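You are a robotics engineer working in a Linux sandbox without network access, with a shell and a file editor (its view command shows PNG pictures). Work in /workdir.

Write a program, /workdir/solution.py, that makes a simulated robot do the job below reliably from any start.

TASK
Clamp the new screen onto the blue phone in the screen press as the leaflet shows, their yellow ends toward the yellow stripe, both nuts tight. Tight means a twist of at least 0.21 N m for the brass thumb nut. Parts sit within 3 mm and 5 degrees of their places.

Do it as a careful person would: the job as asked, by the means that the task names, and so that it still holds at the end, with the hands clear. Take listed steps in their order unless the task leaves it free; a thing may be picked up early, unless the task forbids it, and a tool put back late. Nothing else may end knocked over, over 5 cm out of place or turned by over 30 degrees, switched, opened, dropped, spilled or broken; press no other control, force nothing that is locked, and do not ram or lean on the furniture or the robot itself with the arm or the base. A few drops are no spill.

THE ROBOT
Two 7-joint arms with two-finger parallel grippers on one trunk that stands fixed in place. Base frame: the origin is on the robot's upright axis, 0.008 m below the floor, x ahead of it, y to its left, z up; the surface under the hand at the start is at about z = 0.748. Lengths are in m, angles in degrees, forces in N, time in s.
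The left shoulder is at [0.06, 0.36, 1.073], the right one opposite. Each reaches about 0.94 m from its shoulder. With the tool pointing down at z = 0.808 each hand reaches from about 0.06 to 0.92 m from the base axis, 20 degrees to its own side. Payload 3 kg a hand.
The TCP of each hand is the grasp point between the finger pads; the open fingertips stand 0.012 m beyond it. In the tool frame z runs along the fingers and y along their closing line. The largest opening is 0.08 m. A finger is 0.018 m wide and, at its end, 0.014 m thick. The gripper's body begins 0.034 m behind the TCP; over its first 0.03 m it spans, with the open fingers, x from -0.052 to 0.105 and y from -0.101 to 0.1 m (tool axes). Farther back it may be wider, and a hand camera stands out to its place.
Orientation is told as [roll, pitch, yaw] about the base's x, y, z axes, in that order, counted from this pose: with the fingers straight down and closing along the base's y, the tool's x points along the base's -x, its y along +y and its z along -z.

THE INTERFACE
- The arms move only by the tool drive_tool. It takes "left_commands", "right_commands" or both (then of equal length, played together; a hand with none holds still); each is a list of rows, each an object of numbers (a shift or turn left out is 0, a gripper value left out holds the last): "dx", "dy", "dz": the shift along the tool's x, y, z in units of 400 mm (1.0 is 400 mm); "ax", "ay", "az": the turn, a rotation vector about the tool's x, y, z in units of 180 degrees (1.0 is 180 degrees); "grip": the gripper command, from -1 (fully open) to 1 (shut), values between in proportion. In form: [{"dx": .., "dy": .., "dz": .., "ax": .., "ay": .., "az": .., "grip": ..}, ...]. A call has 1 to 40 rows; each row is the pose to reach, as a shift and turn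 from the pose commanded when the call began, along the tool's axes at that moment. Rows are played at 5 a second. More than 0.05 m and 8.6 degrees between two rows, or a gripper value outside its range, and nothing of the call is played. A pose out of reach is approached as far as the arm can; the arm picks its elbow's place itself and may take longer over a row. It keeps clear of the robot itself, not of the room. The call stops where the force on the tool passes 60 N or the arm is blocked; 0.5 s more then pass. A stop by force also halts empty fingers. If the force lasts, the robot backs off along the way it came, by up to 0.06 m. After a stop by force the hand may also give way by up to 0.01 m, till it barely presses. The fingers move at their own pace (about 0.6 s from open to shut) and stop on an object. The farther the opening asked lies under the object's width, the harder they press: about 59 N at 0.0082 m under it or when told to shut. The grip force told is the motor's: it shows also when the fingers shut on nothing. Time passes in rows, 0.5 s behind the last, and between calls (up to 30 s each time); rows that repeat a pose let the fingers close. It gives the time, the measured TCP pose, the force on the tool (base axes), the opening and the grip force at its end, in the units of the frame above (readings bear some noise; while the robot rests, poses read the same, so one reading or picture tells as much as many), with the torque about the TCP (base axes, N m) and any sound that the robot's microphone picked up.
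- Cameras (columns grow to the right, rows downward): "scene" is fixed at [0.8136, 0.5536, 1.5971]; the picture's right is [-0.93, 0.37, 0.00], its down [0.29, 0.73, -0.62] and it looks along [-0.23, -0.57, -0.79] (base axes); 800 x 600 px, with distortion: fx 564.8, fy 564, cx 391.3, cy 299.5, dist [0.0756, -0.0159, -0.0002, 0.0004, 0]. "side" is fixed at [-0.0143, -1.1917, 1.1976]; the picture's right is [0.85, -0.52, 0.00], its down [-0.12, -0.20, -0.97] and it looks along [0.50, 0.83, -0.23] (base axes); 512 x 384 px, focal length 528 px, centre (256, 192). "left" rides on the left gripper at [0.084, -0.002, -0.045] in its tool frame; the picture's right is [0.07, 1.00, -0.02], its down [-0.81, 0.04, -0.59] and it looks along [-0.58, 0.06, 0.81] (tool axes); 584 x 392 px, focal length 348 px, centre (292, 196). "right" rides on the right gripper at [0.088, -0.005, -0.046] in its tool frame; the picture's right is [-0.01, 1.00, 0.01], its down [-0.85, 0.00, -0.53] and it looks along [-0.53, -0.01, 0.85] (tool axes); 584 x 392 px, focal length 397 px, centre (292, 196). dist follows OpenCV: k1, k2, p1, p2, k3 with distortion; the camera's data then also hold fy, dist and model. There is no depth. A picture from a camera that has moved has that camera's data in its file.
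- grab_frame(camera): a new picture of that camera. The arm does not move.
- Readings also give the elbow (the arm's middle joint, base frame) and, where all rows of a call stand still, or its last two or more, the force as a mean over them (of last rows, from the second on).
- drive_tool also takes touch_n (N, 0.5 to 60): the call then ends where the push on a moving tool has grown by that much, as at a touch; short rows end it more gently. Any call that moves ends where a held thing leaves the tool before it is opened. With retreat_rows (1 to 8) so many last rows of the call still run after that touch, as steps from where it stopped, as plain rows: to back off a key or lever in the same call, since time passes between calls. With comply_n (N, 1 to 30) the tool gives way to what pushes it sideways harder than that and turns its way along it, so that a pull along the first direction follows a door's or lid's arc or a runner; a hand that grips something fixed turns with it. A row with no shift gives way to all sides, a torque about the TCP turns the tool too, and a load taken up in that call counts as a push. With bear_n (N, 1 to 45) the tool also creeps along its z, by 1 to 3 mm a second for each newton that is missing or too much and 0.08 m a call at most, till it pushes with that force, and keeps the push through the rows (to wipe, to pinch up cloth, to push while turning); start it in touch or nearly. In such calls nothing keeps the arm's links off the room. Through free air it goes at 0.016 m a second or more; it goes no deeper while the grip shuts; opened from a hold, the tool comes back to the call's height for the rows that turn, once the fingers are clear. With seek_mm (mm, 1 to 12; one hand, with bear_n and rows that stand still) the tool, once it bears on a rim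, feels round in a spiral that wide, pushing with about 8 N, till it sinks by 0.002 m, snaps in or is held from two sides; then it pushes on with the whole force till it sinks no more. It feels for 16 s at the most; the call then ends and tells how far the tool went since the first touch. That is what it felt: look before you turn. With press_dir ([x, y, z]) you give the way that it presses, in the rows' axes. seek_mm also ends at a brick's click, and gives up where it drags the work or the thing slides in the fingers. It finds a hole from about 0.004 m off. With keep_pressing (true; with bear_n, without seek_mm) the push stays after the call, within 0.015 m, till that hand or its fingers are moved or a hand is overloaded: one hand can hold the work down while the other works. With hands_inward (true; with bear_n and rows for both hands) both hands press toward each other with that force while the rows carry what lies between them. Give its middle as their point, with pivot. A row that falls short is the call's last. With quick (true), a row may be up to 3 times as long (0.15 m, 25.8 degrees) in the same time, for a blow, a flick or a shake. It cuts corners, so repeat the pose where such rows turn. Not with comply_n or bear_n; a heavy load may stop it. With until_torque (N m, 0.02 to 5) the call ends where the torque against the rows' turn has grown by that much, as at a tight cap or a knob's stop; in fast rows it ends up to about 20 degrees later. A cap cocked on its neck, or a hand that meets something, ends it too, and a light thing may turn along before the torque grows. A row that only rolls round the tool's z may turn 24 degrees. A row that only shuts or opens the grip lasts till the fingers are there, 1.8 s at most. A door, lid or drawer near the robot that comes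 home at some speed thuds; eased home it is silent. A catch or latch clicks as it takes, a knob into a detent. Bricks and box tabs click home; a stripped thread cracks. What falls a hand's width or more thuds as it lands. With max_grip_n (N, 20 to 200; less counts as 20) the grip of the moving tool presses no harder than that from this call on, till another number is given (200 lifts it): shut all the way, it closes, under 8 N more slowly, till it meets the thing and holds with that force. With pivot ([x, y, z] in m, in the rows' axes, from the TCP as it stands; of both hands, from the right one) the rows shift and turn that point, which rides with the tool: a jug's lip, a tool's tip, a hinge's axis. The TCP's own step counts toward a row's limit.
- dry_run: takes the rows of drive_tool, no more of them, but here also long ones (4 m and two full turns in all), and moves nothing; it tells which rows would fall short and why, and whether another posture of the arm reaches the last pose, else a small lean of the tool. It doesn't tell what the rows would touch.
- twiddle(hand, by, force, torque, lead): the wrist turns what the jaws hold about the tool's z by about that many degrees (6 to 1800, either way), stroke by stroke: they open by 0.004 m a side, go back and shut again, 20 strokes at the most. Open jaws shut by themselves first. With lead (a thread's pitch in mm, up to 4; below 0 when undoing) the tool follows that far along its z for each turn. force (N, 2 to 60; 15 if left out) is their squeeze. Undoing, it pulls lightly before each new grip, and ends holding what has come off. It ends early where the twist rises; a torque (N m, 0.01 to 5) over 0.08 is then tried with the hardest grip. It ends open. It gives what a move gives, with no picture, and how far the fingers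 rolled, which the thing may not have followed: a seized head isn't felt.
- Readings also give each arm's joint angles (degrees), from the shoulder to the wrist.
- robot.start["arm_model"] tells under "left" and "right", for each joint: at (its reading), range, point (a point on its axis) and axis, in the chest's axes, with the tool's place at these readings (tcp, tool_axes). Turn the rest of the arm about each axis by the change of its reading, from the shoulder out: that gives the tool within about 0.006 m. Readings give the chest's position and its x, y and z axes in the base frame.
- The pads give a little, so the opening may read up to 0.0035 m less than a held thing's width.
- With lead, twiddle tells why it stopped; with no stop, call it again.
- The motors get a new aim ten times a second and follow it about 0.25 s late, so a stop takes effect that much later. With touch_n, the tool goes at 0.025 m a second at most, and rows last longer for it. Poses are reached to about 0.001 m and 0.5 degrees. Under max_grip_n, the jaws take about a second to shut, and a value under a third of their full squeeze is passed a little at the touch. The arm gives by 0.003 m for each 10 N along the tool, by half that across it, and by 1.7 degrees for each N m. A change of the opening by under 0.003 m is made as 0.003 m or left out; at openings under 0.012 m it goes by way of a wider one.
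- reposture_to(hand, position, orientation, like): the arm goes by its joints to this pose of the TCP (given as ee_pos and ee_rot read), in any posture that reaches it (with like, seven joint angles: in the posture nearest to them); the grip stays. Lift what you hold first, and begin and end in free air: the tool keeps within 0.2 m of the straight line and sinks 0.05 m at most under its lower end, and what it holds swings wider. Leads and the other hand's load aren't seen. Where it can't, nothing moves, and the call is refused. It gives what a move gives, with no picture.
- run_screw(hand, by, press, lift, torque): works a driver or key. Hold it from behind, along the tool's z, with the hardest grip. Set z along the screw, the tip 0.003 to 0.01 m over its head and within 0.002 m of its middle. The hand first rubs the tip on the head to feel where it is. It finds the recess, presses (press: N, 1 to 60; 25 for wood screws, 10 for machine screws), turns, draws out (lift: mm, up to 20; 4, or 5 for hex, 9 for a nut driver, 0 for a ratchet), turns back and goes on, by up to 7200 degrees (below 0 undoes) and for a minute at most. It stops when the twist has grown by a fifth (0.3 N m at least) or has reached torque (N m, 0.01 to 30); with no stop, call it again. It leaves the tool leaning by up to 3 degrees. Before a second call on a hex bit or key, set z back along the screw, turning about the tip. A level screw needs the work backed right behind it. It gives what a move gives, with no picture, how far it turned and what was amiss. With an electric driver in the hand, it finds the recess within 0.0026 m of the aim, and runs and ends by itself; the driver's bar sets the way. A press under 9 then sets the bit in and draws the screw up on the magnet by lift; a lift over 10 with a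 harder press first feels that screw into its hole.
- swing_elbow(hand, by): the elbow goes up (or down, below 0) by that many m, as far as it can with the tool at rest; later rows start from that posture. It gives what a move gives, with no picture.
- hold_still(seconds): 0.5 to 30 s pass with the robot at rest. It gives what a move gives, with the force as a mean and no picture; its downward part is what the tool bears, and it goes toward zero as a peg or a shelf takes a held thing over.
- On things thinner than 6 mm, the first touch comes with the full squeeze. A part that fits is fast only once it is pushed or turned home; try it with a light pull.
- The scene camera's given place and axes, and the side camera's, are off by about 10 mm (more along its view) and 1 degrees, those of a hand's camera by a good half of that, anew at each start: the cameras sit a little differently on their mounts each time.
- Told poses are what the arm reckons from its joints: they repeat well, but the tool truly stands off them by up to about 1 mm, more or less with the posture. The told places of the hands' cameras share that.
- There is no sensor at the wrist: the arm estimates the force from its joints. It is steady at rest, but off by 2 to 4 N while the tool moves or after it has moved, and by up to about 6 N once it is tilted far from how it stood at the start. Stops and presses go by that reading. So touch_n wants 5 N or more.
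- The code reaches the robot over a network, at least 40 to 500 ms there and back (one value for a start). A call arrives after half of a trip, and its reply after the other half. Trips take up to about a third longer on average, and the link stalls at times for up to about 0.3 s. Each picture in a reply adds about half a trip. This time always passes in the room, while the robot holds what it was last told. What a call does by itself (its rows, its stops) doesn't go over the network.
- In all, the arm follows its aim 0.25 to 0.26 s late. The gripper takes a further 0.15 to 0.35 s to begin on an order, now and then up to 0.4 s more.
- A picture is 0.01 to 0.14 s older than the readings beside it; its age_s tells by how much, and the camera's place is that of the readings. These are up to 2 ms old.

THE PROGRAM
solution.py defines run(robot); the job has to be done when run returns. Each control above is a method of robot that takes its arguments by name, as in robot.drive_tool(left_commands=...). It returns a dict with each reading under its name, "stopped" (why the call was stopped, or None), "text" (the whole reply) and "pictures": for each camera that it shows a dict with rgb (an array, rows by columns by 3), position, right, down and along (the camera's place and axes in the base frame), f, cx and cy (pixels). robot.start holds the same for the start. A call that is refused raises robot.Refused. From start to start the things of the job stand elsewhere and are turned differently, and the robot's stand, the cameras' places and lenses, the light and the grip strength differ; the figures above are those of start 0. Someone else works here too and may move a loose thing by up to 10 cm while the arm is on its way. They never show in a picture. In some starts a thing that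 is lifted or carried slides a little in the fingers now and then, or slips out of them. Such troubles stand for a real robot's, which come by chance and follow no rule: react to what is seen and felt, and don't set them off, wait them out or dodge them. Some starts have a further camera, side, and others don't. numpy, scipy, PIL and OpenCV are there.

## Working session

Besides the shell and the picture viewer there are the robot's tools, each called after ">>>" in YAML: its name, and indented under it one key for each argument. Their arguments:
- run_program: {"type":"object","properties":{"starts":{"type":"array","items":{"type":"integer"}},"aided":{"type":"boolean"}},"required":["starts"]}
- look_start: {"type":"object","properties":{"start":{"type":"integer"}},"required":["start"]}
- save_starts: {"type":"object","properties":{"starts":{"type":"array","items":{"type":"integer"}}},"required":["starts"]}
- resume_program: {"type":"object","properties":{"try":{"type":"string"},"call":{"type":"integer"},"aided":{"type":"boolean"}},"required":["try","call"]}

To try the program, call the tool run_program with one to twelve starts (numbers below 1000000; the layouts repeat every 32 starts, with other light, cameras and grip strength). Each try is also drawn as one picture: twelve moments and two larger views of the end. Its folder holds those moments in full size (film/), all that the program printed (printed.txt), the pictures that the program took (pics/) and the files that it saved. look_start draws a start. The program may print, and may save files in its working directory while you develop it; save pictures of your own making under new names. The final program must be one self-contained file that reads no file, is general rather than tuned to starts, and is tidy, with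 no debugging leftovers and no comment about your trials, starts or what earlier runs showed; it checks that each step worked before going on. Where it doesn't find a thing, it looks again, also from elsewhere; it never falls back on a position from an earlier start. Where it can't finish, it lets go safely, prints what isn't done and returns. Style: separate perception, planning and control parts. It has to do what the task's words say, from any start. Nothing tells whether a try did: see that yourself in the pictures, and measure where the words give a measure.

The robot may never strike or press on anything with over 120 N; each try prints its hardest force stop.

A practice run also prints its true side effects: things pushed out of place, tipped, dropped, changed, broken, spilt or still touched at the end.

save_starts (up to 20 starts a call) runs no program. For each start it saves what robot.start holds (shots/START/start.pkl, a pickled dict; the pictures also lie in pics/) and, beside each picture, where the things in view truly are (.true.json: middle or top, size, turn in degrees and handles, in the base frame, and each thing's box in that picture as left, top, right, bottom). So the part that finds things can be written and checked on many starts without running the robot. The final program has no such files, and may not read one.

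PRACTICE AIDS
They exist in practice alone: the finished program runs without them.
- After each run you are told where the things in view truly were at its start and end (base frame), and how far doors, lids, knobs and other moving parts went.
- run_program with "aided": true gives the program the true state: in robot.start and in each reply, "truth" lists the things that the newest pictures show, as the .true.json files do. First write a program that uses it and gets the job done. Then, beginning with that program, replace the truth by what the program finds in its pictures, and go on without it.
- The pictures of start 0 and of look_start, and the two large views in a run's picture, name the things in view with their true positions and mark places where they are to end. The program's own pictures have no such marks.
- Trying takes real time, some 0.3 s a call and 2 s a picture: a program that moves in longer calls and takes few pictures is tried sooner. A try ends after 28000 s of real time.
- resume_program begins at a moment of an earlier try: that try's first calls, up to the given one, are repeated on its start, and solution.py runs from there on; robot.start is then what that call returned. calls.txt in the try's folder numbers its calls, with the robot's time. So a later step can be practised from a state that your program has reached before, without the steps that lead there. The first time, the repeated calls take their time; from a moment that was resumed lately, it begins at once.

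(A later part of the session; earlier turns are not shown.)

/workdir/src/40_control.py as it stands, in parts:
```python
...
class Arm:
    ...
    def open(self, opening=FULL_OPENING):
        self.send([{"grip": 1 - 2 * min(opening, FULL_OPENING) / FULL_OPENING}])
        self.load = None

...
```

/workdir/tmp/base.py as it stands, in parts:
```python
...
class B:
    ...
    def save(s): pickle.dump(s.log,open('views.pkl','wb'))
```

>>> run_program:
  starts: [200,202,206,207,209,217,218,221,222,223]

```text
start 200: the program ran to its end; ended at 953 s after 421 calls; force stops 0; side effects: none; picture: runs/023_start200/film.png
truly, at the start (base frame, m): corner stop middle [0.718, 0.257, 0.755], turned -116.0 degrees; corner stop middle [0.693, 0.322, 0.755], turned -155.0 degrees; corner stop middle [0.563, 0.11, 0.755], turned 52.0 degrees; corner stop middle [0.856, 0.401, 0.755], turned -32.0 degrees; screenless blue phone middle [0.589, -0.205, 0.771], turned 77.0 degrees; new white screen middle [0.677, -0.226, 0.768], turned 87.0 degrees; red press pad middle [0.309, -0.246, 0.752], turned -106.0 degrees; black pressure bar middle [0.451, 0.107, 0.752], turned 128.0 degrees; brass thumb nut middle [0.626, 0.275, 0.755], turned -139.0 degrees; brass thumb nut middle [0.595, 0.02, 0.755], turned -68.0 degrees; ribbed parts rest middle [0.637, -0.216, 0.757], turned -103.0 degrees; steel thumb screw middle [0.653, -0.594, 0.768], turned -95.0 degrees; leaflet middle [0.926, 0.01, 0.882], turned -93.0 degrees
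truly, at the end (base frame, m): corner stop middle [0.76, 0.043, 0.771], turned -5.0 degrees; corner stop middle [0.693, -0.074, 0.771], turned 175.0 degrees; corner stop middle [0.704, 0.048, 0.771], turned 85.0 degrees; corner stop middle [0.749, -0.079, 0.771], turned -94.0 degrees; screenless blue phone middle [0.727, -0.014, 0.767], turned -96.0 degrees; new white screen middle [0.726, -0.016, 0.773], turned -95.0 degrees; red press pad middle [0.726, -0.017, 0.779], turned 85.0 degrees; black pressure bar middle [0.726, -0.015, 0.79], turned -95.0 degrees; brass thumb nut middle [0.717, -0.114, 0.802], turned -50.0 degrees; brass thumb nut middle [0.735, 0.083, 0.802], turned -68.0 degrees; new green battery pack middle [0.481, -0.63, 0.754], turned -119.0 degrees; steel thumb screw middle [0.653, -0.594, 0.768], turned -95.0 degrees; ribbed parts rest middle [0.637, -0.216, 0.757], turned -103.0 degrees; steel thumb screw middle [0.648, -0.648, 0.768], turned -95.0 degrees
Done: the screen is clamped onto the phone and both nuts are tight.

start 202: the program ran to its end; ended at 1182 s after 554 calls; force stops 0; side effects: none; picture: runs/023_start202/film.png
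truly, at the start (base frame, m): corner stop middle [0.633, -0.156, 0.756], turned 72.0 degrees; corner stop middle [0.496, 0.004, 0.756], turned -152.0 degrees; corner stop middle [0.707, -0.037, 0.756], turned -34.0 degrees; corner stop middle [0.788, 0.091, 0.756], turned 2.0 degrees; screenless blue phone middle [0.608, -0.296, 0.771], turned -113.0 degrees; new white screen middle [0.715, -0.329, 0.768], turned 65.0 degrees; red press pad middle [0.53, -0.536, 0.753], turned 167.0 degrees; black pressure bar middle [0.621, 0.041, 0.753], turned -72.0 degrees; brass thumb nut middle [0.771, 0.171, 0.755], turned 48.0 degrees; brass thumb nut middle [0.581, 0.211, 0.755], turned 136.0 degrees; cotton bud pot middle [0.469, -0.396, 0.795], turned -65.0 degrees; ribbed parts rest middle [0.667, -0.318, 0.757], turned -107.0 degrees
truly, at the end (base frame, m): corner stop middle [0.831, -0.165, 0.771], turned -92.0 degrees; corner stop middle [0.836, -0.045, 0.771], turned -2.0 degrees; corner stop middle [0.776, -0.163, 0.771], turned 178.0 degrees; corner stop middle [0.781, -0.043, 0.771], turned 88.0 degrees; screenless blue phone middle [0.805, -0.103, 0.768], turned -92.0 degrees; new white screen middle [0.806, -0.104, 0.773], turned -93.0 degrees; red press pad middle [0.806, -0.104, 0.779], turned 88.0 degrees; black pressure bar middle [0.806, -0.104, 0.789], turned -93.0 degrees; brass thumb nut middle [0.81, -0.007, 0.802], turned -77.0 degrees; brass thumb nut middle [0.802, -0.2, 0.802], turned 140.0 degrees; cotton bud pot middle [0.469, -0.396, 0.795], turned -65.0 degrees; ribbed parts rest middle [0.667, -0.318, 0.757], turned -107.0 degrees
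Setback: the right arm stopped: stopped in row 11 (right hand): the held thing left the tool; the commanded pose is now the measured one
Setback: the right arm stopped: stopped in row 4 (right hand): the held thing left the tool; the commanded pose is now the measured one
Setback: the thumb nut is no longer where it was
Done: the screen is clamped onto the phone and both nuts are tight.

start 206: the program ran to its end; ended at 1190 s after 541 calls; force stops 0; side effects: none; picture: runs/023_start206/film.png
truly, at the start (base frame, m): corner stop middle [0.631, -0.065, 0.743], turned -132.0 degrees; corner stop middle [0.767, 0.25, 0.743], turned -36.0 degrees; corner stop middle [0.614, 0.0, 0.743], turned 33.0 degrees; corner stop middle [0.743, 0.164, 0.743], turned -11.0 degrees; screenless blue phone middle [0.626, -0.317, 0.756], turned 103.0 degrees; new white screen middle [0.735, -0.301, 0.753], turned 108.0 degrees; red press pad middle [0.337, -0.257, 0.739], turned -65.0 degrees; black pressure bar middle [0.519, -0.007, 0.739], turned -90.0 degrees; brass thumb nut middle [0.718, 0.126, 0.742], turned -112.0 degrees; brass thumb nut middle [0.859, 0.329, 0.742], turned 44.0 degrees; ribbed parts rest middle [0.687, -0.31, 0.743], turned -79.0 degrees; new green battery pack middle [0.578, -0.623, 0.74], turned -118.0 degrees; steel thumb screw middle [0.676, -0.639, 0.754], turned -94.0 degrees; steel thumb screw middle [0.672, -0.69, 0.754], turned -94.0 degrees
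truly, at the end (base frame, m): corner stop middle [0.707, -0.12, 0.76], turned 176.0 degrees; corner stop middle [0.776, 0.004, 0.76], turned -3.0 degrees; corner stop middle [0.765, -0.125, 0.76], turned -95.0 degrees; corner stop middle [0.716, 0.009, 0.76], turned 85.0 degrees; screenless blue phone middle [0.741, -0.057, 0.755], turned -95.0 degrees; new white screen middle [0.741, -0.059, 0.761], turned -94.0 degrees; red press pad middle [0.741, -0.058, 0.768], turned -94.0 degrees; black pressure bar middle [0.742, -0.057, 0.779], turned 86.0 degrees; brass thumb nut middle [0.733, -0.162, 0.792], turned -141.0 degrees; brass thumb nut middle [0.749, 0.046, 0.792], turned -114.0 degrees; new green battery pack middle [0.578, -0.623, 0.74], turned -118.0 degrees; ribbed parts rest middle [0.687, -0.31, 0.743], turned -79.0 degrees
Setback: the corner stop does not go down into its place
Setback: the right arm stopped: stopped in row 11 (right hand): the held thing left the tool; the commanded pose is now the measured one
Setback: the right arm stopped: stopped in row 11 (right hand): the held thing left the tool; the commanded pose is now the measured one
Setback: the left arm stopped: stopped in row 1 (left hand): the held thing left the tool; the commanded pose is now the measured one
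Done: the screen is clamped onto the phone and both nuts are tight.

start 207: the program ran to its end; ended at 851 s after 412 calls; force stops 0; side effects: none; picture: runs/023_start207/film.png
truly, at the start (base frame, m): corner stop middle [0.665, 0.274, 0.74], turned 18.0 degrees; corner stop middle [0.599, 0.286, 0.74], turned -159.0 degrees; corner stop middle [0.653, 0.361, 0.74], turned -153.0 degrees; corner stop middle [0.611, 0.186, 0.74], turned 89.0 degrees; screenless blue phone middle [0.694, -0.222, 0.754], turned 69.0 degrees; new white screen middle [0.793, -0.246, 0.752], turned -86.0 degrees; red press pad middle [0.354, 0.05, 0.736], turned -57.0 degrees; black pressure bar middle [0.524, 0.101, 0.736], turned 78.0 degrees; brass thumb nut middle [0.792, 0.329, 0.739], turned -167.0 degrees; brass thumb nut middle [0.59, 0.071, 0.739], turned -54.0 degrees; ribbed parts rest middle [0.749, -0.24, 0.741], turned -95.0 degrees; leaflet middle [0.938, 0.069, 0.86], turned -86.0 degrees
truly, at the end (base frame, m): corner stop middle [0.793, -0.03, 0.756], turned -81.0 degrees; corner stop middle [0.718, 0.084, 0.756], turned 98.0 degrees; corner stop middle [0.775, 0.093, 0.756], turned 8.0 degrees; corner stop middle [0.736, -0.039, 0.756], turned -172.0 degrees; screenless blue phone middle [0.755, 0.027, 0.752], turned -82.0 degrees; new white screen middle [0.756, 0.026, 0.757], turned -81.0 degrees; red press pad middle [0.756, 0.027, 0.764], turned 98.0 degrees; black pressure bar middle [0.756, 0.027, 0.775], turned -82.0 degrees; brass thumb nut middle [0.741, 0.127, 0.787], turned 122.0 degrees; brass thumb nut middle [0.77, -0.073, 0.787], turned -105.0 degrees
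Done: the screen is clamped onto the phone and both nuts are tight.

start 209: the program ran to its end; ended at 900 s after 408 calls; force stops 0; side effects: none; picture: runs/023_start209/film.png
truly, at the start (base frame, m): corner stop middle [0.675, 0.361, 0.739], turned -12.0 degrees; corner stop middle [0.622, 0.376, 0.739], turned -90.0 degrees; corner stop middle [0.607, 0.158, 0.739], turned 92.0 degrees; corner stop middle [0.717, 0.322, 0.739], turned 153.0 degrees; screenless blue phone middle [0.664, -0.12, 0.754], turned -105.0 degrees; new white screen middle [0.76, -0.146, 0.751], turned 75.0 degrees; red press pad middle [0.399, -0.162, 0.736], turned 144.0 degrees; black pressure bar middle [0.506, 0.275, 0.736], turned 30.0 degrees; brass thumb nut middle [0.843, 0.434, 0.738], turned -124.0 degrees; brass thumb nut middle [0.817, 0.281, 0.738], turned 126.0 degrees; cleaning alcohol bottle middle [0.44, 0.475, 0.802], turned 27.0 degrees; ribbed parts rest middle [0.715, -0.134, 0.741], turned -105.0 degrees; cotton bud pot middle [0.782, -0.369, 0.779], turned -125.0 degrees; steel thumb screw middle [0.758, -0.464, 0.751], turned -60.0 degrees; new green battery pack middle [0.66, -0.553, 0.737], turned -82.0 degrees
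truly, at the end (base frame, m): corner stop middle [0.787, 0.139, 0.754], turned 2.0 degrees; corner stop middle [0.737, 0.023, 0.754], turned -178.0 degrees; corner stop middle [0.79, 0.024, 0.754], turned -89.0 degrees; corner stop middle [0.734, 0.137, 0.754], turned 92.0 degrees; screenless blue phone middle [0.761, 0.081, 0.75], turned -89.0 degrees; new white screen middle [0.762, 0.08, 0.755], turned -89.0 degrees; red press pad middle [0.762, 0.08, 0.761], turned 92.0 degrees; black pressure bar middle [0.762, 0.08, 0.771], turned 91.0 degrees; brass thumb nut middle [0.765, -0.013, 0.783], turned 164.0 degrees; brass thumb nut middle [0.759, 0.173, 0.783], turned -128.0 degrees; cleaning alcohol bottle middle [0.44, 0.475, 0.802], turned 27.0 degrees; new green battery pack middle [0.66, -0.553, 0.737], turned -82.0 degrees
Done: the screen is clamped onto the phone and both nuts are tight.

start 217: the program ran to its end; ended at 1062 s after 524 calls; force stops 0; side effects: none; picture: runs/023_start217/film.png
truly, at the start (base frame, m): corner stop middle [0.807, 0.162, 0.751], turned -52.0 degrees; corner stop middle [0.623, 0.239, 0.751], turned -166.0 degrees; corner stop middle [0.723, 0.173, 0.751], turned 69.0 degrees; corner stop middle [0.88, 0.329, 0.751], turned 111.0 degrees; screenless blue phone middle [0.667, -0.326, 0.766], turned 88.0 degrees; new white screen middle [0.743, -0.317, 0.763], turned 89.0 degrees; red press pad middle [0.428, -0.088, 0.748], turned -6.0 degrees; black pressure bar middle [0.569, 0.155, 0.749], turned -64.0 degrees; brass thumb nut middle [0.729, 0.32, 0.751], turned 59.0 degrees; brass thumb nut middle [0.707, 0.078, 0.751], turned -27.0 degrees; cleaning alcohol bottle middle [0.674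, 0.468, 0.815], turned 51.0 degrees; ribbed parts rest middle [0.699, -0.322, 0.753], turned -83.0 degrees; steel thumb screw middle [0.671, -0.589, 0.763], turned -98.0 degrees
truly, at the end (base frame, m): corner stop middle [0.74, -0.066, 0.766], turned 172.0 degrees; corner stop middle [0.808, 0.041, 0.766], turned -8.0 degrees; corner stop middle [0.792, -0.074, 0.766], turned -98.0 degrees; corner stop middle [0.756, 0.048, 0.766], turned 83.0 degrees; screenless blue phone middle [0.775, -0.013, 0.763], turned -98.0 degrees; new white screen middle [0.774, -0.013, 0.768], turned -98.0 degrees; red press pad middle [0.774, -0.012, 0.774], turned -98.0 degrees; black pressure bar middle [0.774, -0.014, 0.784], turned 81.0 degrees; brass thumb nut middle [0.787, 0.079, 0.796], turned 69.0 degrees; brass thumb nut middle [0.76, -0.105, 0.795], turned -48.0 degrees; cleaning alcohol bottle middle [0.674, 0.468, 0.815], turned 51.0 degrees; new green battery pack middle [0.538, -0.652, 0.75], turned -53.0 degrees; steel thumb screw middle [0.671, -0.589, 0.763], turned -98.0 degrees; ribbed parts rest middle [0.699, -0.322, 0.753], turned -83.0 degrees
Setback: the left arm stopped: stopped in row 9 (left hand): the held thing left the tool; the commanded pose is now the measured one
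Setback: the nut did not get tight
Done: the screen is clamped onto the phone and both nuts are tight.

start 218: the program ran to its end; ended at 954 s after 495 calls; force stops 0; side effects: none; picture: runs/023_start218/film.png
truly, at the start (base frame, m): corner stop middle [0.571, 0.056, 0.739], turned 73.0 degrees; corner stop middle [0.704, 0.33, 0.739], turned 53.0 degrees; corner stop middle [0.478, 0.236, 0.739], turned 167.0 degrees; corner stop middle [0.472, 0.338, 0.739], turned 34.0 degrees; screenless blue phone middle [0.545, -0.232, 0.753], turned 120.0 degrees; new white screen middle [0.641, -0.202, 0.751], turned 116.0 degrees; red press pad middle [0.469, -0.354, 0.736], turned 62.0 degrees; black pressure bar middle [0.563, 0.232, 0.736], turned -101.0 degrees; brass thumb nut middle [0.517, 0.06, 0.738], turned -101.0 degrees; brass thumb nut middle [0.678, 0.445, 0.738], turned 96.0 degrees; ribbed parts rest middle [0.601, -0.21, 0.74], turned -73.0 degrees; leaflet middle [0.902, 0.026, 0.86], turned -94.0 degrees; cotton bud pot middle [0.894, 0.339, 0.778], turned 168.0 degrees; steel thumb screw middle [0.653, -0.5, 0.749], turned -94.0 degrees; new green battery pack middle [0.544, -0.496, 0.736], turned -51.0 degrees; steel thumb screw middle [0.65, -0.548, 0.749], turned -94.0 degrees
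truly, at the end (base frame, m): corner stop middle [0.735, 0.021, 0.755], turned -94.0 degrees; corner stop middle [0.743, 0.143, 0.755], turned -4.0 degrees; corner stop middle [0.686, 0.147, 0.755], turned 86.0 degrees; corner stop middle [0.678, 0.024, 0.755], turned 176.0 degrees; screenless blue phone middle [0.711, 0.084, 0.751], turned -94.0 degrees; new white screen middle [0.711, 0.084, 0.756], turned -94.0 degrees; red press pad middle [0.711, 0.083, 0.763], turned -94.0 degrees; black pressure bar middle [0.71, 0.083, 0.773], turned 86.0 degrees; brass thumb nut middle [0.717, 0.183, 0.785], turned -5.0 degrees; brass thumb nut middle [0.704, -0.015, 0.785], turned 87.0 degrees; new green battery pack middle [0.544, -0.496, 0.736], turned -51.0 degrees; steel thumb screw middle [0.653, -0.5, 0.749], turned -94.0 degrees; steel thumb screw middle [0.65, -0.548, 0.749], turned -94.0 degrees; yellow battery cover middle [0.486, -0.684, 0.736], turned -91.0 degrees; ribbed parts rest middle [0.601, -0.21, 0.74], turned -73.0 degrees
Setback: the corner stop is no longer where it was
Setback: the left arm stopped: stopped in row 16 (left hand): the held thing left the tool; the commanded pose is now the measured one
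Setback: the left arm stopped: stopped in row 5 (left hand): the held thing left the tool; the commanded pose is now the measured one
Setback: the left arm stopped: stopped in row 4 (left hand): the held thing left the tool; the commanded pose is now the measured one
Done: the screen is clamped onto the phone and both nuts are tight.

start 221: the program ran to its end; ended at 989 s after 485 calls; force stops 0; side effects: none; picture: runs/023_start221/film.png
truly, at the start (base frame, m): corner stop middle [0.658, 0.427, 0.744], turned -146.0 degrees; corner stop middle [0.704, 0.383, 0.744], turned -92.0 degrees; corner stop middle [0.67, 0.095, 0.744], turned -103.0 degrees; corner stop middle [0.658, 0.538, 0.744], turned 43.0 degrees; screenless blue phone middle [0.718, -0.122, 0.757], turned 90.0 degrees; new white screen middle [0.803, -0.107, 0.755], turned 84.0 degrees; red press pad middle [0.488, -0.183, 0.741], turned 140.0 degrees; black pressure bar middle [0.543, 0.087, 0.741], turned 109.0 degrees; brass thumb nut middle [0.599, 0.201, 0.743], turned -96.0 degrees; brass thumb nut middle [0.615, 0.503, 0.743], turned 136.0 degrees; cleaning alcohol bottle middle [0.629, -0.336, 0.807], turned 61.0 degrees; ribbed parts rest middle [0.763, -0.104, 0.745], turned -94.0 degrees
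truly, at the end (base frame, m): corner stop middle [0.73, 0.226, 0.759], turned 101.0 degrees; corner stop middle [0.75, 0.11, 0.759], turned -170.0 degrees; corner stop middle [0.804, 0.119, 0.759], turned -80.0 degrees; corner stop middle [0.784, 0.235, 0.759], turned 10.0 degrees; screenless blue phone middle [0.768, 0.172, 0.755], turned -80.0 degrees; new white screen middle [0.767, 0.172, 0.76], turned -80.0 degrees; red press pad middle [0.767, 0.173, 0.767], turned -79.0 degrees; black pressure bar middle [0.767, 0.172, 0.777], turned -80.0 degrees; brass thumb nut middle [0.784, 0.079, 0.789], turned -4.0 degrees; brass thumb nut middle [0.75, 0.267, 0.789], turned 149.0 degrees; cleaning alcohol bottle middle [0.629, -0.336, 0.807], turned 61.0 degrees
Setback: the corner stop is no longer where it was
Setback: the corner stop does not lie as it seemed to
Setback: the nut has not come down onto the bar
Done: the screen is clamped onto the phone and both nuts are tight.

start 222: the program ran to its end; ended at 784 s after 381 calls; force stops 0; side effects: none; picture: runs/023_start222/film.png
truly, at the start (base frame, m): corner stop middle [0.77, 0.311, 0.753], turned -141.0 degrees; corner stop middle [0.516, 0.274, 0.753], turned 96.0 degrees; corner stop middle [0.682, 0.249, 0.753], turned -42.0 degrees; corner stop middle [0.628, 0.168, 0.753], turned 132.0 degrees; screenless blue phone middle [0.735, -0.299, 0.767], turned 76.0 degrees; new white screen middle [0.836, -0.336, 0.764], turned -101.0 degrees; red press pad middle [0.512, -0.217, 0.75], turned 72.0 degrees; black pressure bar middle [0.484, 0.055, 0.75], turned 70.0 degrees; brass thumb nut middle [0.673, -0.025, 0.753], turned -94.0 degrees; brass thumb nut middle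 [0.617, 0.263, 0.753], turned 64.0 degrees; cleaning alcohol bottle middle [0.494, -0.434, 0.815], turned 118.0 degrees; ribbed parts rest middle [0.79, -0.324, 0.754], turned -108.0 degrees; cotton bud pot middle [0.604, 0.427, 0.792], turned 177.0 degrees
truly, at the end (base frame, m): corner stop middle [0.746, 0.022, 0.77], turned 99.0 degrees; corner stop middle [0.807, 0.032, 0.77], turned 10.0 degrees; corner stop middle [0.768, -0.107, 0.77], turned -171.0 degrees; corner stop middle [0.829, -0.097, 0.77], turned -81.0 degrees; screenless blue phone middle [0.787, -0.038, 0.766], turned -81.0 degrees; new white screen middle [0.787, -0.038, 0.772], turned -80.0 degrees; red press pad middle [0.787, -0.038, 0.779], turned -80.0 degrees; black pressure bar middle [0.787, -0.038, 0.79], turned -80.0 degrees; brass thumb nut middle [0.805, -0.142, 0.803], turned -97.0 degrees; brass thumb nut middle [0.77, 0.067, 0.803], turned 17.0 degrees; cleaning alcohol bottle middle [0.494, -0.434, 0.815], turned 118.0 degrees; cotton bud pot middle [0.604, 0.427, 0.792], turned 177.0 degrees
Done: the screen is clamped onto the phone and both nuts are tight.

start 223: the program ran to its end; ended at 763 s after 389 calls; force stops 0; side effects: none; picture: runs/023_start223/film.png
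truly, at the start (base frame, m): corner stop middle [0.654, 0.106, 0.742], turned -67.0 degrees; corner stop middle [0.56, 0.136, 0.742], turned -100.0 degrees; corner stop middle [0.501, 0.224, 0.742], turned -108.0 degrees; corner stop middle [0.738, 0.158, 0.742], turned 38.0 degrees; screenless blue phone middle [0.645, -0.361, 0.755], turned -43.0 degrees; new white screen middle [0.726, -0.306, 0.753], turned -54.0 degrees; red press pad middle [0.421, -0.144, 0.738], turned 39.0 degrees; black pressure bar middle [0.553, -0.046, 0.738], turned -51.0 degrees; brass thumb nut middle [0.677, 0.291, 0.741], turned 108.0 degrees; brass thumb nut middle [0.693, 0.208, 0.741], turned -119.0 degrees; cleaning alcohol bottle middle [0.473, -0.339, 0.804], turned 36.0 degrees; cotton bud pot middle [0.811, 0.375, 0.781], turned -149.0 degrees; ribbed parts rest middle [0.689, -0.332, 0.742], turned -56.0 degrees
truly, at the end (base frame, m): corner stop middle [0.825, -0.116, 0.758], turned -79.0 degrees; corner stop middle [0.768, -0.127, 0.758], turned -169.0 degrees; corner stop middle [0.801, 0.008, 0.758], turned 11.0 degrees; corner stop middle [0.744, -0.003, 0.758], turned 101.0 degrees; screenless blue phone middle [0.784, -0.06, 0.754], turned -79.0 degrees; new white screen middle [0.785, -0.06, 0.76], turned -79.0 degrees; red press pad middle [0.785, -0.06, 0.766], turned -79.0 degrees; black pressure bar middle [0.784, -0.06, 0.777], turned -79.0 degrees; brass thumb nut middle [0.766, 0.041, 0.79], turned 5.0 degrees; brass thumb nut middle [0.804, -0.159, 0.79], turned 164.0 degrees; cleaning alcohol bottle middle [0.473, -0.339, 0.804], turned 36.0 degrees; ribbed parts rest middle [0.689, -0.332, 0.742], turned -56.0 degrees
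Done: the screen is clamped onto the phone and both nuts are tight.
```

View /workdir/runs/023_start221/film.png

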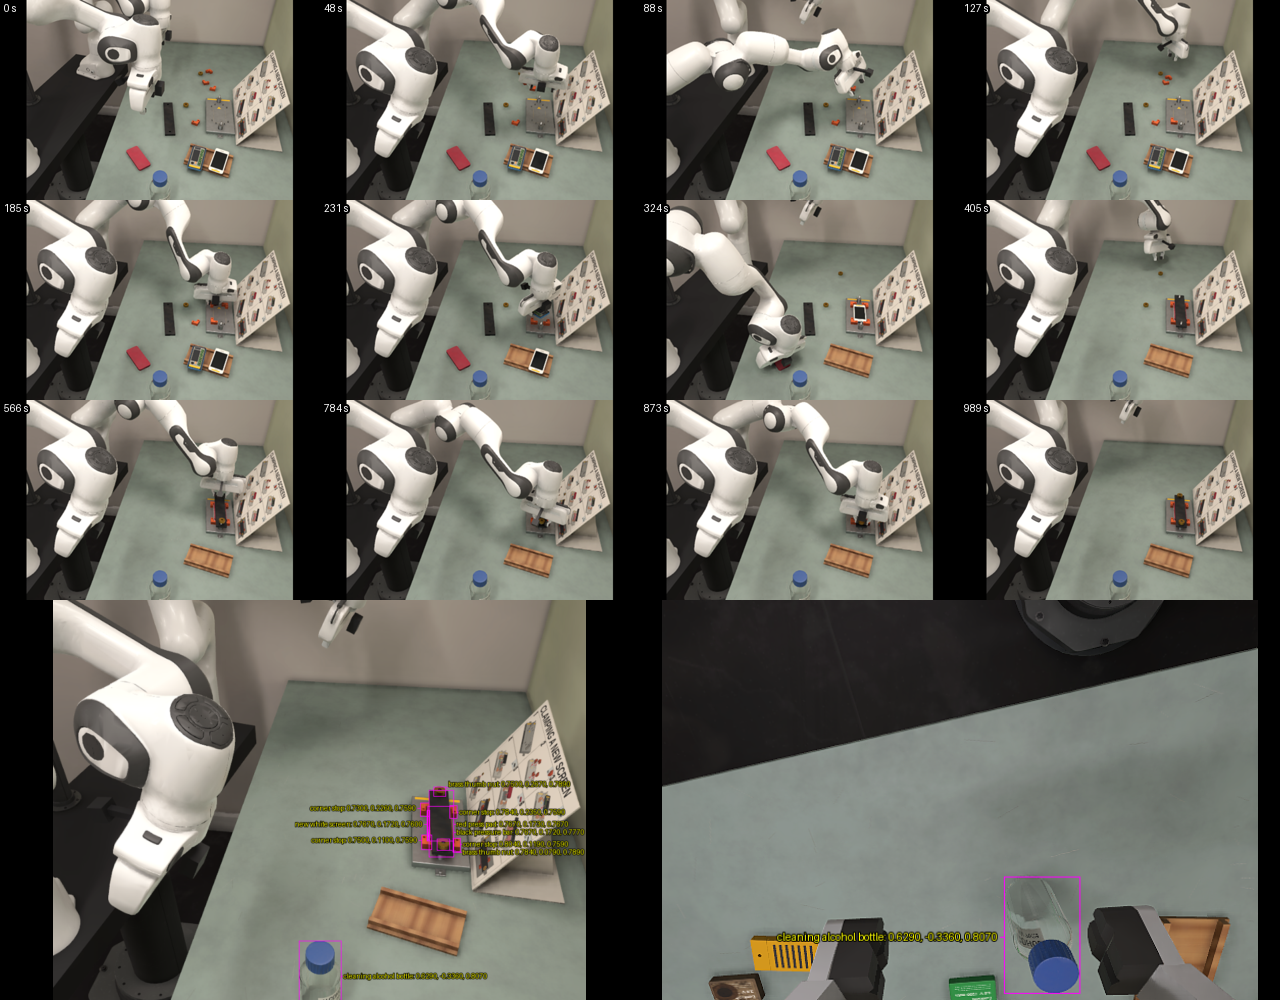

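```bash
cd /workdir && cp solution.py tmp/solution_v023.py && ls runs/023_start221 && ls runs/023_start221/film && tail -n 190 runs/023_start221/calls.txt | cut -c1-220
```

```text
calls.txt
film
film.png
pics
printed.txt
solution.py
00_0s.png
01_48s.png
02_88s.png
03_127s.png
04_185s.png
05_231s.png
06_324s.png
07_405s.png
08_566s.png
09_784s.png
10_873s.png
11_989s.png
296 483.1 s drive_tool
297 484.3 s drive_tool
298 491.1 s drive_tool
299 492.7 s drive_tool
300 497.5 s drive_tool
301 499.3 s drive_tool
302 505.6 s drive_tool
303 507.6 s drive_tool
304 512.5 s drive_tool
305 514.2 s drive_tool
306 519.5 s drive_tool
307 520.9 s drive_tool
308 525.7 s drive_tool
309 527.1 s drive_tool
310 533.2 s drive_tool
311 534.7 s drive_tool
312 539.5 s drive_tool
313 541.5 s drive_tool
314 546.4 s drive_tool
315 548.0 s drive_tool
316 552.8 s drive_tool
317 554.6 s drive_tool
318 559.4 s drive_tool
319 561.1 s drive_tool
320 566.0 s drive_tool
321 567.7 s drive_tool
322 572.5 s drive_tool
323 574.1 s drive_tool
324 579.0 s drive_tool
325 580.2 s drive_tool
326 585.1 s drive_tool
327 586.7 s drive_tool
328 591.6 s drive_tool
329 592.8 s drive_tool
330 597.6 s drive_tool
331 598.9 s drive_tool
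332 603.7 s drive_tool
333 605.1 s drive_tool
334 610.4 s drive_tool
335 611.6 s drive_tool
336 616.4 s drive_tool
337 618.3 s drive_tool
338 623.9 s drive_tool
339 626.2 s drive_tool
340 631.0 s drive_tool
341 633.0 s drive_tool
342 639.5 s drive_tool
343 641.8 s drive_tool
344 646.6 s drive_tool
345 647.8 s drive_tool
346 655.1 s drive_tool
347 656.3 s drive_tool
348 661.1 s drive_tool
349 662.4 s drive_tool
350 666.8 s drive_tool
351 668.3 s drive_tool
352 672.3 s drive_tool
353 673.6 s drive_tool
354 676.8 s drive_tool
355 678.3 s drive_tool
356 680.1 s drive_tool
357 681.4 s drive_tool
358 683.4 s drive_tool
359 684.6 s drive_tool
360 685.8 s drive_tool
361 687.0 s drive_tool
362 688.1 s drive_tool
363 689.7 s drive_tool
364 690.5 s drive_tool
365 691.8 s drive_tool
366 692.8 s drive_tool
367 694.0 s drive_tool
368 694.9 s drive_tool
369 695.9 s drive_tool
370 696.0 s grab_frame
371 697.0 s drive_tool
372 698.9 s drive_tool
373 702.1 s drive_tool
374 704.3 s drive_tool
375 709.4 s drive_tool
376 711.5 s drive_tool
377 716.4 s drive_tool
378 718.4 s drive_tool
379 723.6 s drive_tool
380 725.3 s drive_tool
381 730.1 s drive_tool
382 731.3 s drive_tool
383 736.6 s drive_tool
384 738.7 s drive_tool
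385 743.6 s drive_tool
386 745.4 s drive_tool
387 750.2 s drive_tool
388 752.2 s drive_tool
389 757.0 s drive_tool
390 758.3 s drive_tool
391 763.5 s drive_tool
392 765.5 s drive_tool
393 770.3 s drive_tool
394 771.5 s drive_tool
395 776.8 s drive_tool
396 778.7 s drive_tool
397 783.6 s drive_tool
398 785.5 s drive_tool
399 790.3 s drive_tool
400 791.5 s drive_tool
401 796.4 s drive_tool
402 797.6 s drive_tool
403 802.4 s drive_tool
404 804.4 s drive_tool
405 809.4 s drive_tool
406 811.4 s drive_tool
407 816.6 s drive_tool
408 818.6 s drive_tool
409 823.6 s drive_tool
410 825.7 s drive_tool
411 830.5 s drive_tool
412 832.6 s drive_tool
413 837.6 s drive_tool
414 839.0 s drive_tool
415 844.2 s drive_tool
416 846.2 s drive_tool
417 851.2 s drive_tool
418 853.4 s drive_tool
419 858.2 s drive_tool
420 861.1 s drive_tool
421 865.9 s drive_tool
422 867.2 s drive_tool
423 872.8 s drive_tool
424 874.5 s drive_tool
425 879.3 s drive_tool
426 880.7 s drive_tool
427 887.5 s drive_tool
428 888.8 s drive_tool
429 893.6 s drive_tool
430 895.4 s drive_tool
431 900.1 s drive_tool
432 901.7 s drive_tool
433 906.3 s drive_tool
434 907.7 s drive_tool
435 909.2 s drive_tool
436 910.7 s drive_tool
437 911.9 s drive_tool
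438 913.2 s drive_tool
439 915.9 s drive_tool
440 916.9 s drive_tool
441 918.5 s drive_tool
442 919.8 s drive_tool
443 920.9 s drive_tool
444 923.5 s drive_tool
445 924.6 s drive_tool
446 925.8 s drive_tool
447 926.9 s drive_tool
448 928.6 s drive_tool
449 929.6 s drive_tool
450 930.7 s drive_tool
451 930.8 s grab_frame
452 932.6 s drive_tool
453 932.7 s grab_frame
454 936.5 s drive_tool
455 936.6 s grab_frame
456 940.4 s drive_tool
457 940.5 s grab_frame
458 943.7 s drive_tool
459 948.5 s drive_tool
460 951.4 s drive_tool
461 954.6 s drive_tool
462 956.0 s drive_tool
463 957.1 s drive_tool
464 959.5 s drive_tool
465 960.5 s drive_tool
466 961.7 s drive_tool
467 962.7 s drive_tool
468 964.0 s drive_tool
469 964.8 s drive_tool
470 966.1 s drive_tool
471 967.4 s drive_tool
472 969.4 s drive_tool
473 970.6 s drive_tool
474 971.9 s drive_tool
475 973.2 s drive_tool
476 975.6 s drive_tool
477 976.8 s drive_tool
478 978.1 s drive_tool
479 979.1 s drive_tool
480 981.2 s drive_tool
481 982.2 s drive_tool
482 983.4 s drive_tool
483 983.5 s grab_frame
484 987.5 s drive_tool
485 989.1 s reposture_to
```

```bash
cd /workdir && ls runs/023_start221/pics | tail -n 20; cat src/40_control.py
```

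```text
316_left.json
316_left.png
320_left.json
320_left.png
324_left.json
324_left.png
326_left.json
326_left.png
415_left.json
415_left.png
502_left.json
502_left.png
504_left.json
504_left.png
506_left.json
506_left.png
508_left.json
508_left.png
535_left.json
535_left.png
# =============================================================================
# Control: one arm
# =============================================================================

def told_tool_pose(readings, side):
    pose = shift(*readings[f"{side}_ee_pos"])
    pose[:3, :3] = Rotation.from_euler("xyz", readings[f"{side}_ee_rot"], degrees=True).as_matrix()
    return pose @ FINGERS_DOWN


def in_steps(start, poses):
    """The same way, filled in so that no step is longer than a row may be."""
    steps = []
    for end in poses:
        size = max(distance(start, end) / 0.04, angle_between(start, end) / 8.4)
        if size > 1e-3:
            count = int(size) + 1
            steps += [blend(start, end, (i + 1) / count) for i in range(count)]
        start = end
    return steps


class Arm:
    """One arm with its gripper and camera, driven in poses of the base frame."""

    ROWS_PER_CALL = 21      # keeps the turn of one call under half a circle

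    def __init__(self, robot, side):
        self.robot, self.side = robot, side
        self.readings = robot.start
        self.reach = Reach(side, robot.start)
        self.told_aim = told_tool_pose(robot.start, side)
        self.camera = HandCamera(robot.start["pictures"][side], self.told_aim)
        self.easy_joints = self.reading("joint angles") * (0, 1, 0, 1, 0, 1, 0)
        self.load = None    # the part in the jaws, in the tool's frame

    def reading(self, name):
        return np.asarray(self.readings[f"{self.side}_{name}"], float)

    @property
    def pose(self):
        return self.camera.arm_error @ told_tool_pose(self.readings, self.side)

    @property
    def aim(self):
        """The pose last commanded, from which the rows of the next call count."""
        return self.camera.arm_error @ self.told_aim

    @aim.setter
    def aim(self, pose):
        self.told_aim = inv(self.camera.arm_error) @ pose

    @property
    def opening(self):
        return float(self.reading("opening"))

    @property
    def roll(self):
        return self.reading("joint angles")[6]

    @property
    def is_contorted(self):
        """Whether the shoulder, the upper arm or the forearm has wound far round."""
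        return (abs(self.reading("joint angles")[[0, 2, 4]]) > (100, 65, 115)).any()

    @property
    def body(self):
        """Points on the hand, its fingers and its load, in the tool's frame."""
        points = [hand_points(self.camera.mount), finger_points(self.opening, self.opening)]
        if self.load:
            sagged = shift(z=6 * MM) @ self.load.pose
            points.append(carry(sagged, part_points(self.load)))
        return np.vstack(points)

    def look(self):
        picture = self.robot.grab_frame(camera=self.side)["pictures"][self.side]
        return View(picture, self.camera, self.opening)

    def send(self, rows, **options):
        self.readings = self.robot.drive_tool(**{f"{self.side}_commands": rows}, **options)
        return self.readings["stopped"]

    def row(self, pose):
        step = inv(self.aim) @ pose
        values = np.r_[place_of(step) / 0.4, Rotation.from_matrix(step[:3, :3]).as_rotvec() / np.pi]
        return dict(zip(("dx", "dy", "dz", "ax", "ay", "az"), values.tolist()))

    def follow(self, poses, in_contact=False, **options):
        """Drive through these poses; returns why the arm stopped early, or None.

        The commanded pose can't be read. It is kept here, and drawn toward the
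        measured pose whenever nothing pushes the tool off it.
        """
        steps = in_steps(self.aim, poses)
        for first in range(0, len(steps), self.ROWS_PER_CALL):
            leg = steps[first:first + self.ROWS_PER_CALL]
            stopped = self.send([self.row(pose) for pose in leg], **options)
            if stopped or distance(self.pose, leg[-1]) > 6 * MM \
                    or angle_between(self.pose, leg[-1]) > 3:
                self.aim = self.pose
                return stopped or "it fell short"
            trust = 0.0 if in_contact else 0.35 if distance(self.pose, leg[-1]) < 2 * MM else 1.0
            self.aim = blend(leg[-1], self.pose, trust)
        return None

    def go(self, poses):
        stopped = self.follow(poses)
        if stopped:
            self.reach.missed.append(poses[-1])
            raise Setback(f"the {self.side} arm stopped: {stopped}")

    def rise(self, height):
        self.follow([shift(z=height) @ self.aim])

    def feel_toward(self, goal, slow=0.02, touch=7.0):
        """Go straight for the goal, the last part slowly; returns how far short a touch left it."""
        length = max(distance(self.aim, goal), 0.1 * MM)
        marks = np.r_[np.arange(0, min(slow, length), 2.5 * MM), np.arange(slow, length, 5 * MM)]
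        poses = [blend(goal, self.aim, mark / length) for mark in marks[::-1]]
        self.follow(poses, in_contact=True, touch_n=touch)
        return distance(self.pose, goal)

    def feel_round(self):
        """Bear down lightly and feel round in a spiral for a way in."""
        self.send([self.row(self.aim)] * 2, bear_n=8, seek_mm=5, press_dir=(-self.aim[2, :3]).tolist())
        self.aim = self.pose

    def raise_elbow(self):
        """Bring the elbow back up, where the plans expect it, if it has drifted aside."""
        droop = self.reach.posture(self.pose).elbow[2] - self.reading("elbow")[2]
        if droop > 0.015:
            with suppress(self.robot.Refused):
                self.readings = self.robot.swing_elbow(hand=self.side, by=float(droop))

    def unwind(self):
        """From high above the bench, go by the joints to the resting pose and an easy posture."""
        resting = inv(self.camera.arm_error) @ self.reach.resting
        angles = Rotation.from_matrix((resting @ FINGERS_DOWN)[:3, :3]).as_euler("xyz", degrees=True)
        if self.aim[2, 3] > resting[2, 3] - 0.08:
            with suppress(self.robot.Refused):
                self.readings = self.robot.reposture_to(
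                    hand=self.side, position=place_of(resting).tolist(),
                    orientation=angles.tolist(), like=self.easy_joints.tolist())
                self.aim = self.pose

    def open(self, opening=FULL_OPENING):
        self.send([{"grip": 1 - 2 * min(opening, FULL_OPENING) / FULL_OPENING}])
        self.load = None

    def shut(self, force):
        for _ in range(3):
            self.send([{"grip": 1.0}], max_grip_n=force)
            if self.reading("grip_force") > min(0.5 * force, 30):
                return
```

```bash
cd /workdir && cat src/45_rig.py src/28_bench.py
```

```text
# =============================================================================
# Control: getting about the bench and looking
# =============================================================================

ROUGH_PLATE_Z = 0.748 + PLATE_HEIGHT * MM / 2

# Rounds of stations high over each hand's own half of the bench: x, y, z and pitch.
NEAR_ROUND = ((0.42, 0.14, 1.08, 22), (0.56, 0.14, 1.09, 14), (0.70, 0.14, 1.10, 5),
              (0.70, 0.42, 1.10, 5), (0.56, 0.42, 1.09, 14))
WIDE_ROUND = ((0.36, 0.10, 1.10, 8), (0.62, 0.02, 1.14, 25), (0.72, 0.28, 1.14, 32),
              (0.58, 0.54, 1.14, 25), (0.36, 0.54, 1.10, 8))
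CALIBRATION_YAWS = (-50, 20, 90, 160)


class Rig:
    """Both arms, of which one rests while the other works, and what they have seen."""

    def __init__(self, robot):
        self.arms = {side: Arm(robot, side) for side in SIDES}
        self.bench = None

    @property
    def hands(self):
        return [(arm.reach, arm.camera.mount) for arm in self.arms.values()]

    def nearest_arms(self, point):
        return sorted(self.arms.values(), key=lambda arm: norm(arm.reach.shoulder - point))

    def drive(self, arm, goal):
        if not arm.load:
            arm.raise_elbow()
        arm.go(plan_route(self.bench.room(), arm.reach, arm.aim, arm.roll, goal, arm.body))

    def park(self, *arms):
        for arm in arms or self.arms.values():
            resting = arm.reach.resting
            if arm.is_contorted:
                arm.rise(resting[2, 3] - arm.aim[2, 3])
                arm.unwind()
            if distance(arm.aim, resting) > 0.01:
                self.drive(arm, resting)
                arm.unwind()

    def travel(self, arm, goal):
        self.park(*(other for other in self.arms.values() if other is not arm))
        self.drive(arm, goal)

    def look_at(self, arm, target, range_, yaw, leeway=90):
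        self.travel(arm, plan_viewpoint(self.bench.room(), arm.reach, arm.camera.mount,
                                        target, range_, yaw, leeway))
        view = arm.look()
        for shape in TALL_THINGS:
            self.bench.note([view], shape)
        return view

    def look_over(self, arm, thing, tool):
        """A view of a thing from above, with the hand turned about as this tool pose is."""
        return self.look_at(arm, thing.middle, 0.14 + 0.5 * max(thing.size), lean_and_yaw(tool)[1])

    def look_round(self, arm, target, range_, yaws=(-50, 50, 150)):
        """Views of one spot from several sides, as far as the arm gets there."""
        views = []
        for yaw in yaws:
            with suppress(Setback):
                views.append(self.look_at(arm, target, range_, -yaw * arm.reach.sense, leeway=30))
        return views

    def survey(self, stations):
        """Views of the whole bench, from well above everything on it."""
        def visit(arm, goal):
            arm.follow(sweep(arm.aim, goal, spin_between(arm.reach, arm.roll, goal)))
            return arm.look()

        if self.bench:
            self.park()
        views = [visit(arm, arm.reach.resting) for arm in self.arms.values()]
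        for arm in self.arms.values():
            views += [visit(arm, arm.reach.on_own_side(*station)) for station in stations]
            arm.go(sweep(arm.aim, arm.reach.resting))
        return views

    def get_bearings(self):
        """Find the press and all else, and calibrate both cameras on close views of the press."""
        views = [arm.look() for arm in self.arms.values()]
        for stations in (NEAR_ROUND, WIDE_ROUND):
            views += self.survey(stations)
            press = calibrate_on_press(views, ROUGH_PLATE_Z)
            if press:
                break
        else:
            raise Unfinished("the screen press was not found")
        self.bench = Bench(press, views)
        for arm in self.arms.values():
            views += self.look_round(arm, place_of(press.model @ shift(x=0.03)), 0.23, CALIBRATION_YAWS)
        self.bench = Bench(calibrate_on_press(views, self.bench.level(0)) or press, views)

    def search(self, shape):
        """Look for a lacking part: round the spot where it was last, then all over."""
        bench, lacking = self.bench, self.bench.lacking(shape)
        views = []
        if shape in bench.last_known:
            last = bench.last_known[shape]
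            spot = np.r_[last.middle[:2], bench.level(0)]
            for arm in self.nearest_arms(spot):
                views += self.look_round(arm, spot, 0.2 + 0.4 * last.size[0])
                if len(views) > 1:
                    bench.note_fallen(views, shape)
                if bench.lacking(shape) < lacking:
                    return
        for stations in (NEAR_ROUND, WIDE_ROUND):
            views = self.survey(stations)
            for note in (bench.note, bench.note_fallen):
                note(views, shape)
                if bench.lacking(shape) < lacking:
                    return


ASLANT = 4.0    # a part that is tilted by less counts as lying flat


class Bench:
    """What is known of the workplace."""

    def __init__(self, press, views):
        self.press = press
        self.leaflet = find_leaflet(views, press, self.z)
        self.rest = None
        self.loose = []     # parts that lie about, and tall things
        self.fitted = []    # parts that have been seen in their seats
        self.last_known = {}    # per shape, the part that was last taken or lost from sight
        for shape in (*TALL_THINGS, *KIT):
            self.note(views, shape)
        self.note_rest(views)

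    @property
    def z(self):
        return self.level(-PLATE_HEIGHT)

    def level(self, height):
        """The z of a nominal height above the press plate."""
        return self.press.pose[2, 3] + height * MM * self.press.scale

    def seats(self, shape):
        """Where parts of this shape go; for a nut, where it rests on top of its thread."""
        places = {
            STOP: [(i * STOP_SEAT_X, j * STOP_SEAT_Y, 0, yaw)
                   for i, j, yaw in ((1, 1, 0), (-1, 1, 90), (-1, -1, 180), (1, -1, -90))],
            PHONE: [(0, 0, 0, 0)], SCREEN: [(0, 0, 8, 0)], PAD: [(0, 0, 11, 0)],
            BAR: [(0, 0, BOSS_TOP, 0)],
            NUT: [(x, 0, STUD_TOP - 4.3, 0) for x in (STUD_X, -STUD_X)]}[shape]
        return [self.press.pose @ shift(*np.multiply(place, MM * self.press.scale)) @ turn(z=yaw)
                for *place, yaw in places]

    def free_seats(self, shape):
        taken = [thing.pose for thing in self.fitted if thing.shape is shape]
        return [seat for seat in self.seats(shape) if all(distance(seat, t) > 0.02 for t in taken)]

    def lying(self, shape):
        return [thing for thing in self.loose if thing.shape is shape]

    def lacking(self, shape):
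        return len(self.free_seats(shape)) - len(self.lying(shape))

    @property
    def riders(self):
        """The parts that lie on the rest."""
        return [part for part in self.lying(SCREEN) + self.lying(PHONE)
                if part.pose[2, 3] > self.z + 0.01 and not self.is_over_press(part.middle)]

    def room(self, *without):
        things = [self.press, self.leaflet, Thing(WALL, self.leaflet.pose), self.rest,
                  *self.loose, *self.fitted]
        return Room([thing for thing in things if thing and thing not in without], self.z)

    def bears(self, pose):
        """Whether a part at this pose lies on the bench or squarely on the rest."""
        if pose[2, 3] < self.z + 4 * MM:
            return True
        return bool(self.rest) and all(abs(place_of(inv(self.rest.pose) @ pose)[:2]) < (0.02, 0.05))

    def is_over_press(self, point):
        x, y, _ = carry(inv(self.press.model), point)[0] / MM
        return abs(x) < 124.5 and abs(y) < 64

    def is_behind_leaflet(self, points):
        x, y, z = carry(inv(self.leaflet.model), points).T
        width, depth, height = LEAFLET.size
        return ((abs(x) < width / 2) & (z < -y * height / depth)).any()

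    def is_in_sight(self, view, thing):
        """Whether neither the leaflet nor the press stands between the camera and a thing."""
        ray = np.linspace(thing.middle, place_of(view.pose), 60)
        if self.is_behind_leaflet(ray):
            return False
        return ray[0, 2] > self.level(0) or not self.is_over_press(ray[ray[:, 2] < self.level(8)][-1])

    def sightings(self, view, shape):
        """The things of one shape that a view shows lying flat on the bench or the rest."""
        scale = 1 if shape in TALL_THINGS else self.press.scale
        heights = (REST_HEIGHT, 0) if shape in (PHONE, SCREEN) else (0,)
        spread = AT_ANY_HEIGHT if len(heights) > 1 else LYING_FLAT
        found = [thing for height in heights for thing in
                 find_like(view, Thing(shape, shift(z=self.z + height * MM * scale), scale), spread)]
        return [thing for thing in found if self.is_in_sight(view, thing)
                and all(distance(thing.pose, other.pose) > 0.03 for other in self.fitted)]

    def note(self, views, shape):
        """Take in what new views show of one shape; things that they don't show stay known."""
        wanted = len(self.free_seats(shape)) if shape in KIT else 1
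        found = distinct(thing for view in views for thing in self.sightings(view, shape))
        if shape in (PHONE, SCREEN):
            for thing in found:
                thing.pose = fit_thing(thing, showing(views, thing.middle), AT_ANY_HEIGHT).pose
        unseen = [old for old in self.lying(shape) if len(distinct(found + [old])) > len(found)]
        unseen.sort(key=lambda old: sum(view.shows_point(old.middle) for view in views))
        self.loose = [t for t in self.loose if t.shape is not shape] + (found + unseen)[:wanted]

    def note_fallen(self, views, shape):
        """Seek one lacking part in its seat, or lying anyhow on top of other things."""
        sample, known = Thing(shape, np.eye(4), self.press.scale), self.loose + self.fitted
        last = self.last_known.get(shape, sample.at(self.press.pose))
        levels = np.arange(self.z + 4 * MM, self.level(STUD_TOP + 10), 2 * MM)
        alike = [thing for thing in known if thing.shape in (STOP, PAD, NUT) and shape in (STOP, NUT)]
        poses = [*self.free_seats(shape), *fallen_guesses(views, sample, alike, levels),
                 *(shift(z=z - last.middle[2]) @ last.pose for z in levels[::6])]
        guesses = [thing for thing in map(sample.at, poses) if not self.is_behind_leaflet(thing.middle)]
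        part = best_fit_anyhow(guesses, views, last.pose)
        if part and part.support > 0.5 and all(
                distance(part.pose, other.pose) > 0.01 for other in known if other.shape is shape):
            self.add(on_true_face(part, showing(views, part.middle)))

    def add(self, part):
        """Note a part that has been seen from several sides."""
        for seat in self.free_seats(part.shape):
            run_down = min(part.pose[2, 3] - seat[2, 3], 0) if part.shape is NUT else 0
            if is_near(part, shift(z=run_down) @ seat, 2.8 * MM, 4.5):
                self.fitted.append(part.at(seat))
                return
        self.loose.append(levelled(part) if tilt_of(part.pose) < ASLANT else part)

    def note_rest(self, views):
        if self.riders:
            self.rest = find_rest(views, self.riders, self.z)

    def forget(self, thing):
        self.last_known[thing.shape] = thing
        self.loose = [other for other in self.loose if other is not thing]
        self.fitted = [other for other in self.fitted if other is not thing]

    def relocate(self, thing, pose):
        """Note a loose thing's new pose; the rest takes along what lies on it."""
        moved, step = [thing], pose @ inv(thing.pose)
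        if thing is self.rest:
            moved, self.rest = self.riders, thing.at(pose)
        self.loose = [t.at(step @ t.pose) if t in moved else t for t in self.loose]
```

```bash
cd /workdir && python3 -c "
from PIL import Image
ims=[Image.open(f'runs/023_start221/pics/{n}_left.png') for n in (415,502,504,535)]
W,H=ims[0].size
o=Image.new('RGB',(2*W,2*H))
for i,m in enumerate(ims): o.paste(m,((i%2)*W,(i//2)*H))
o.save('tmp/v.png')"
```

```text
(no output)
```

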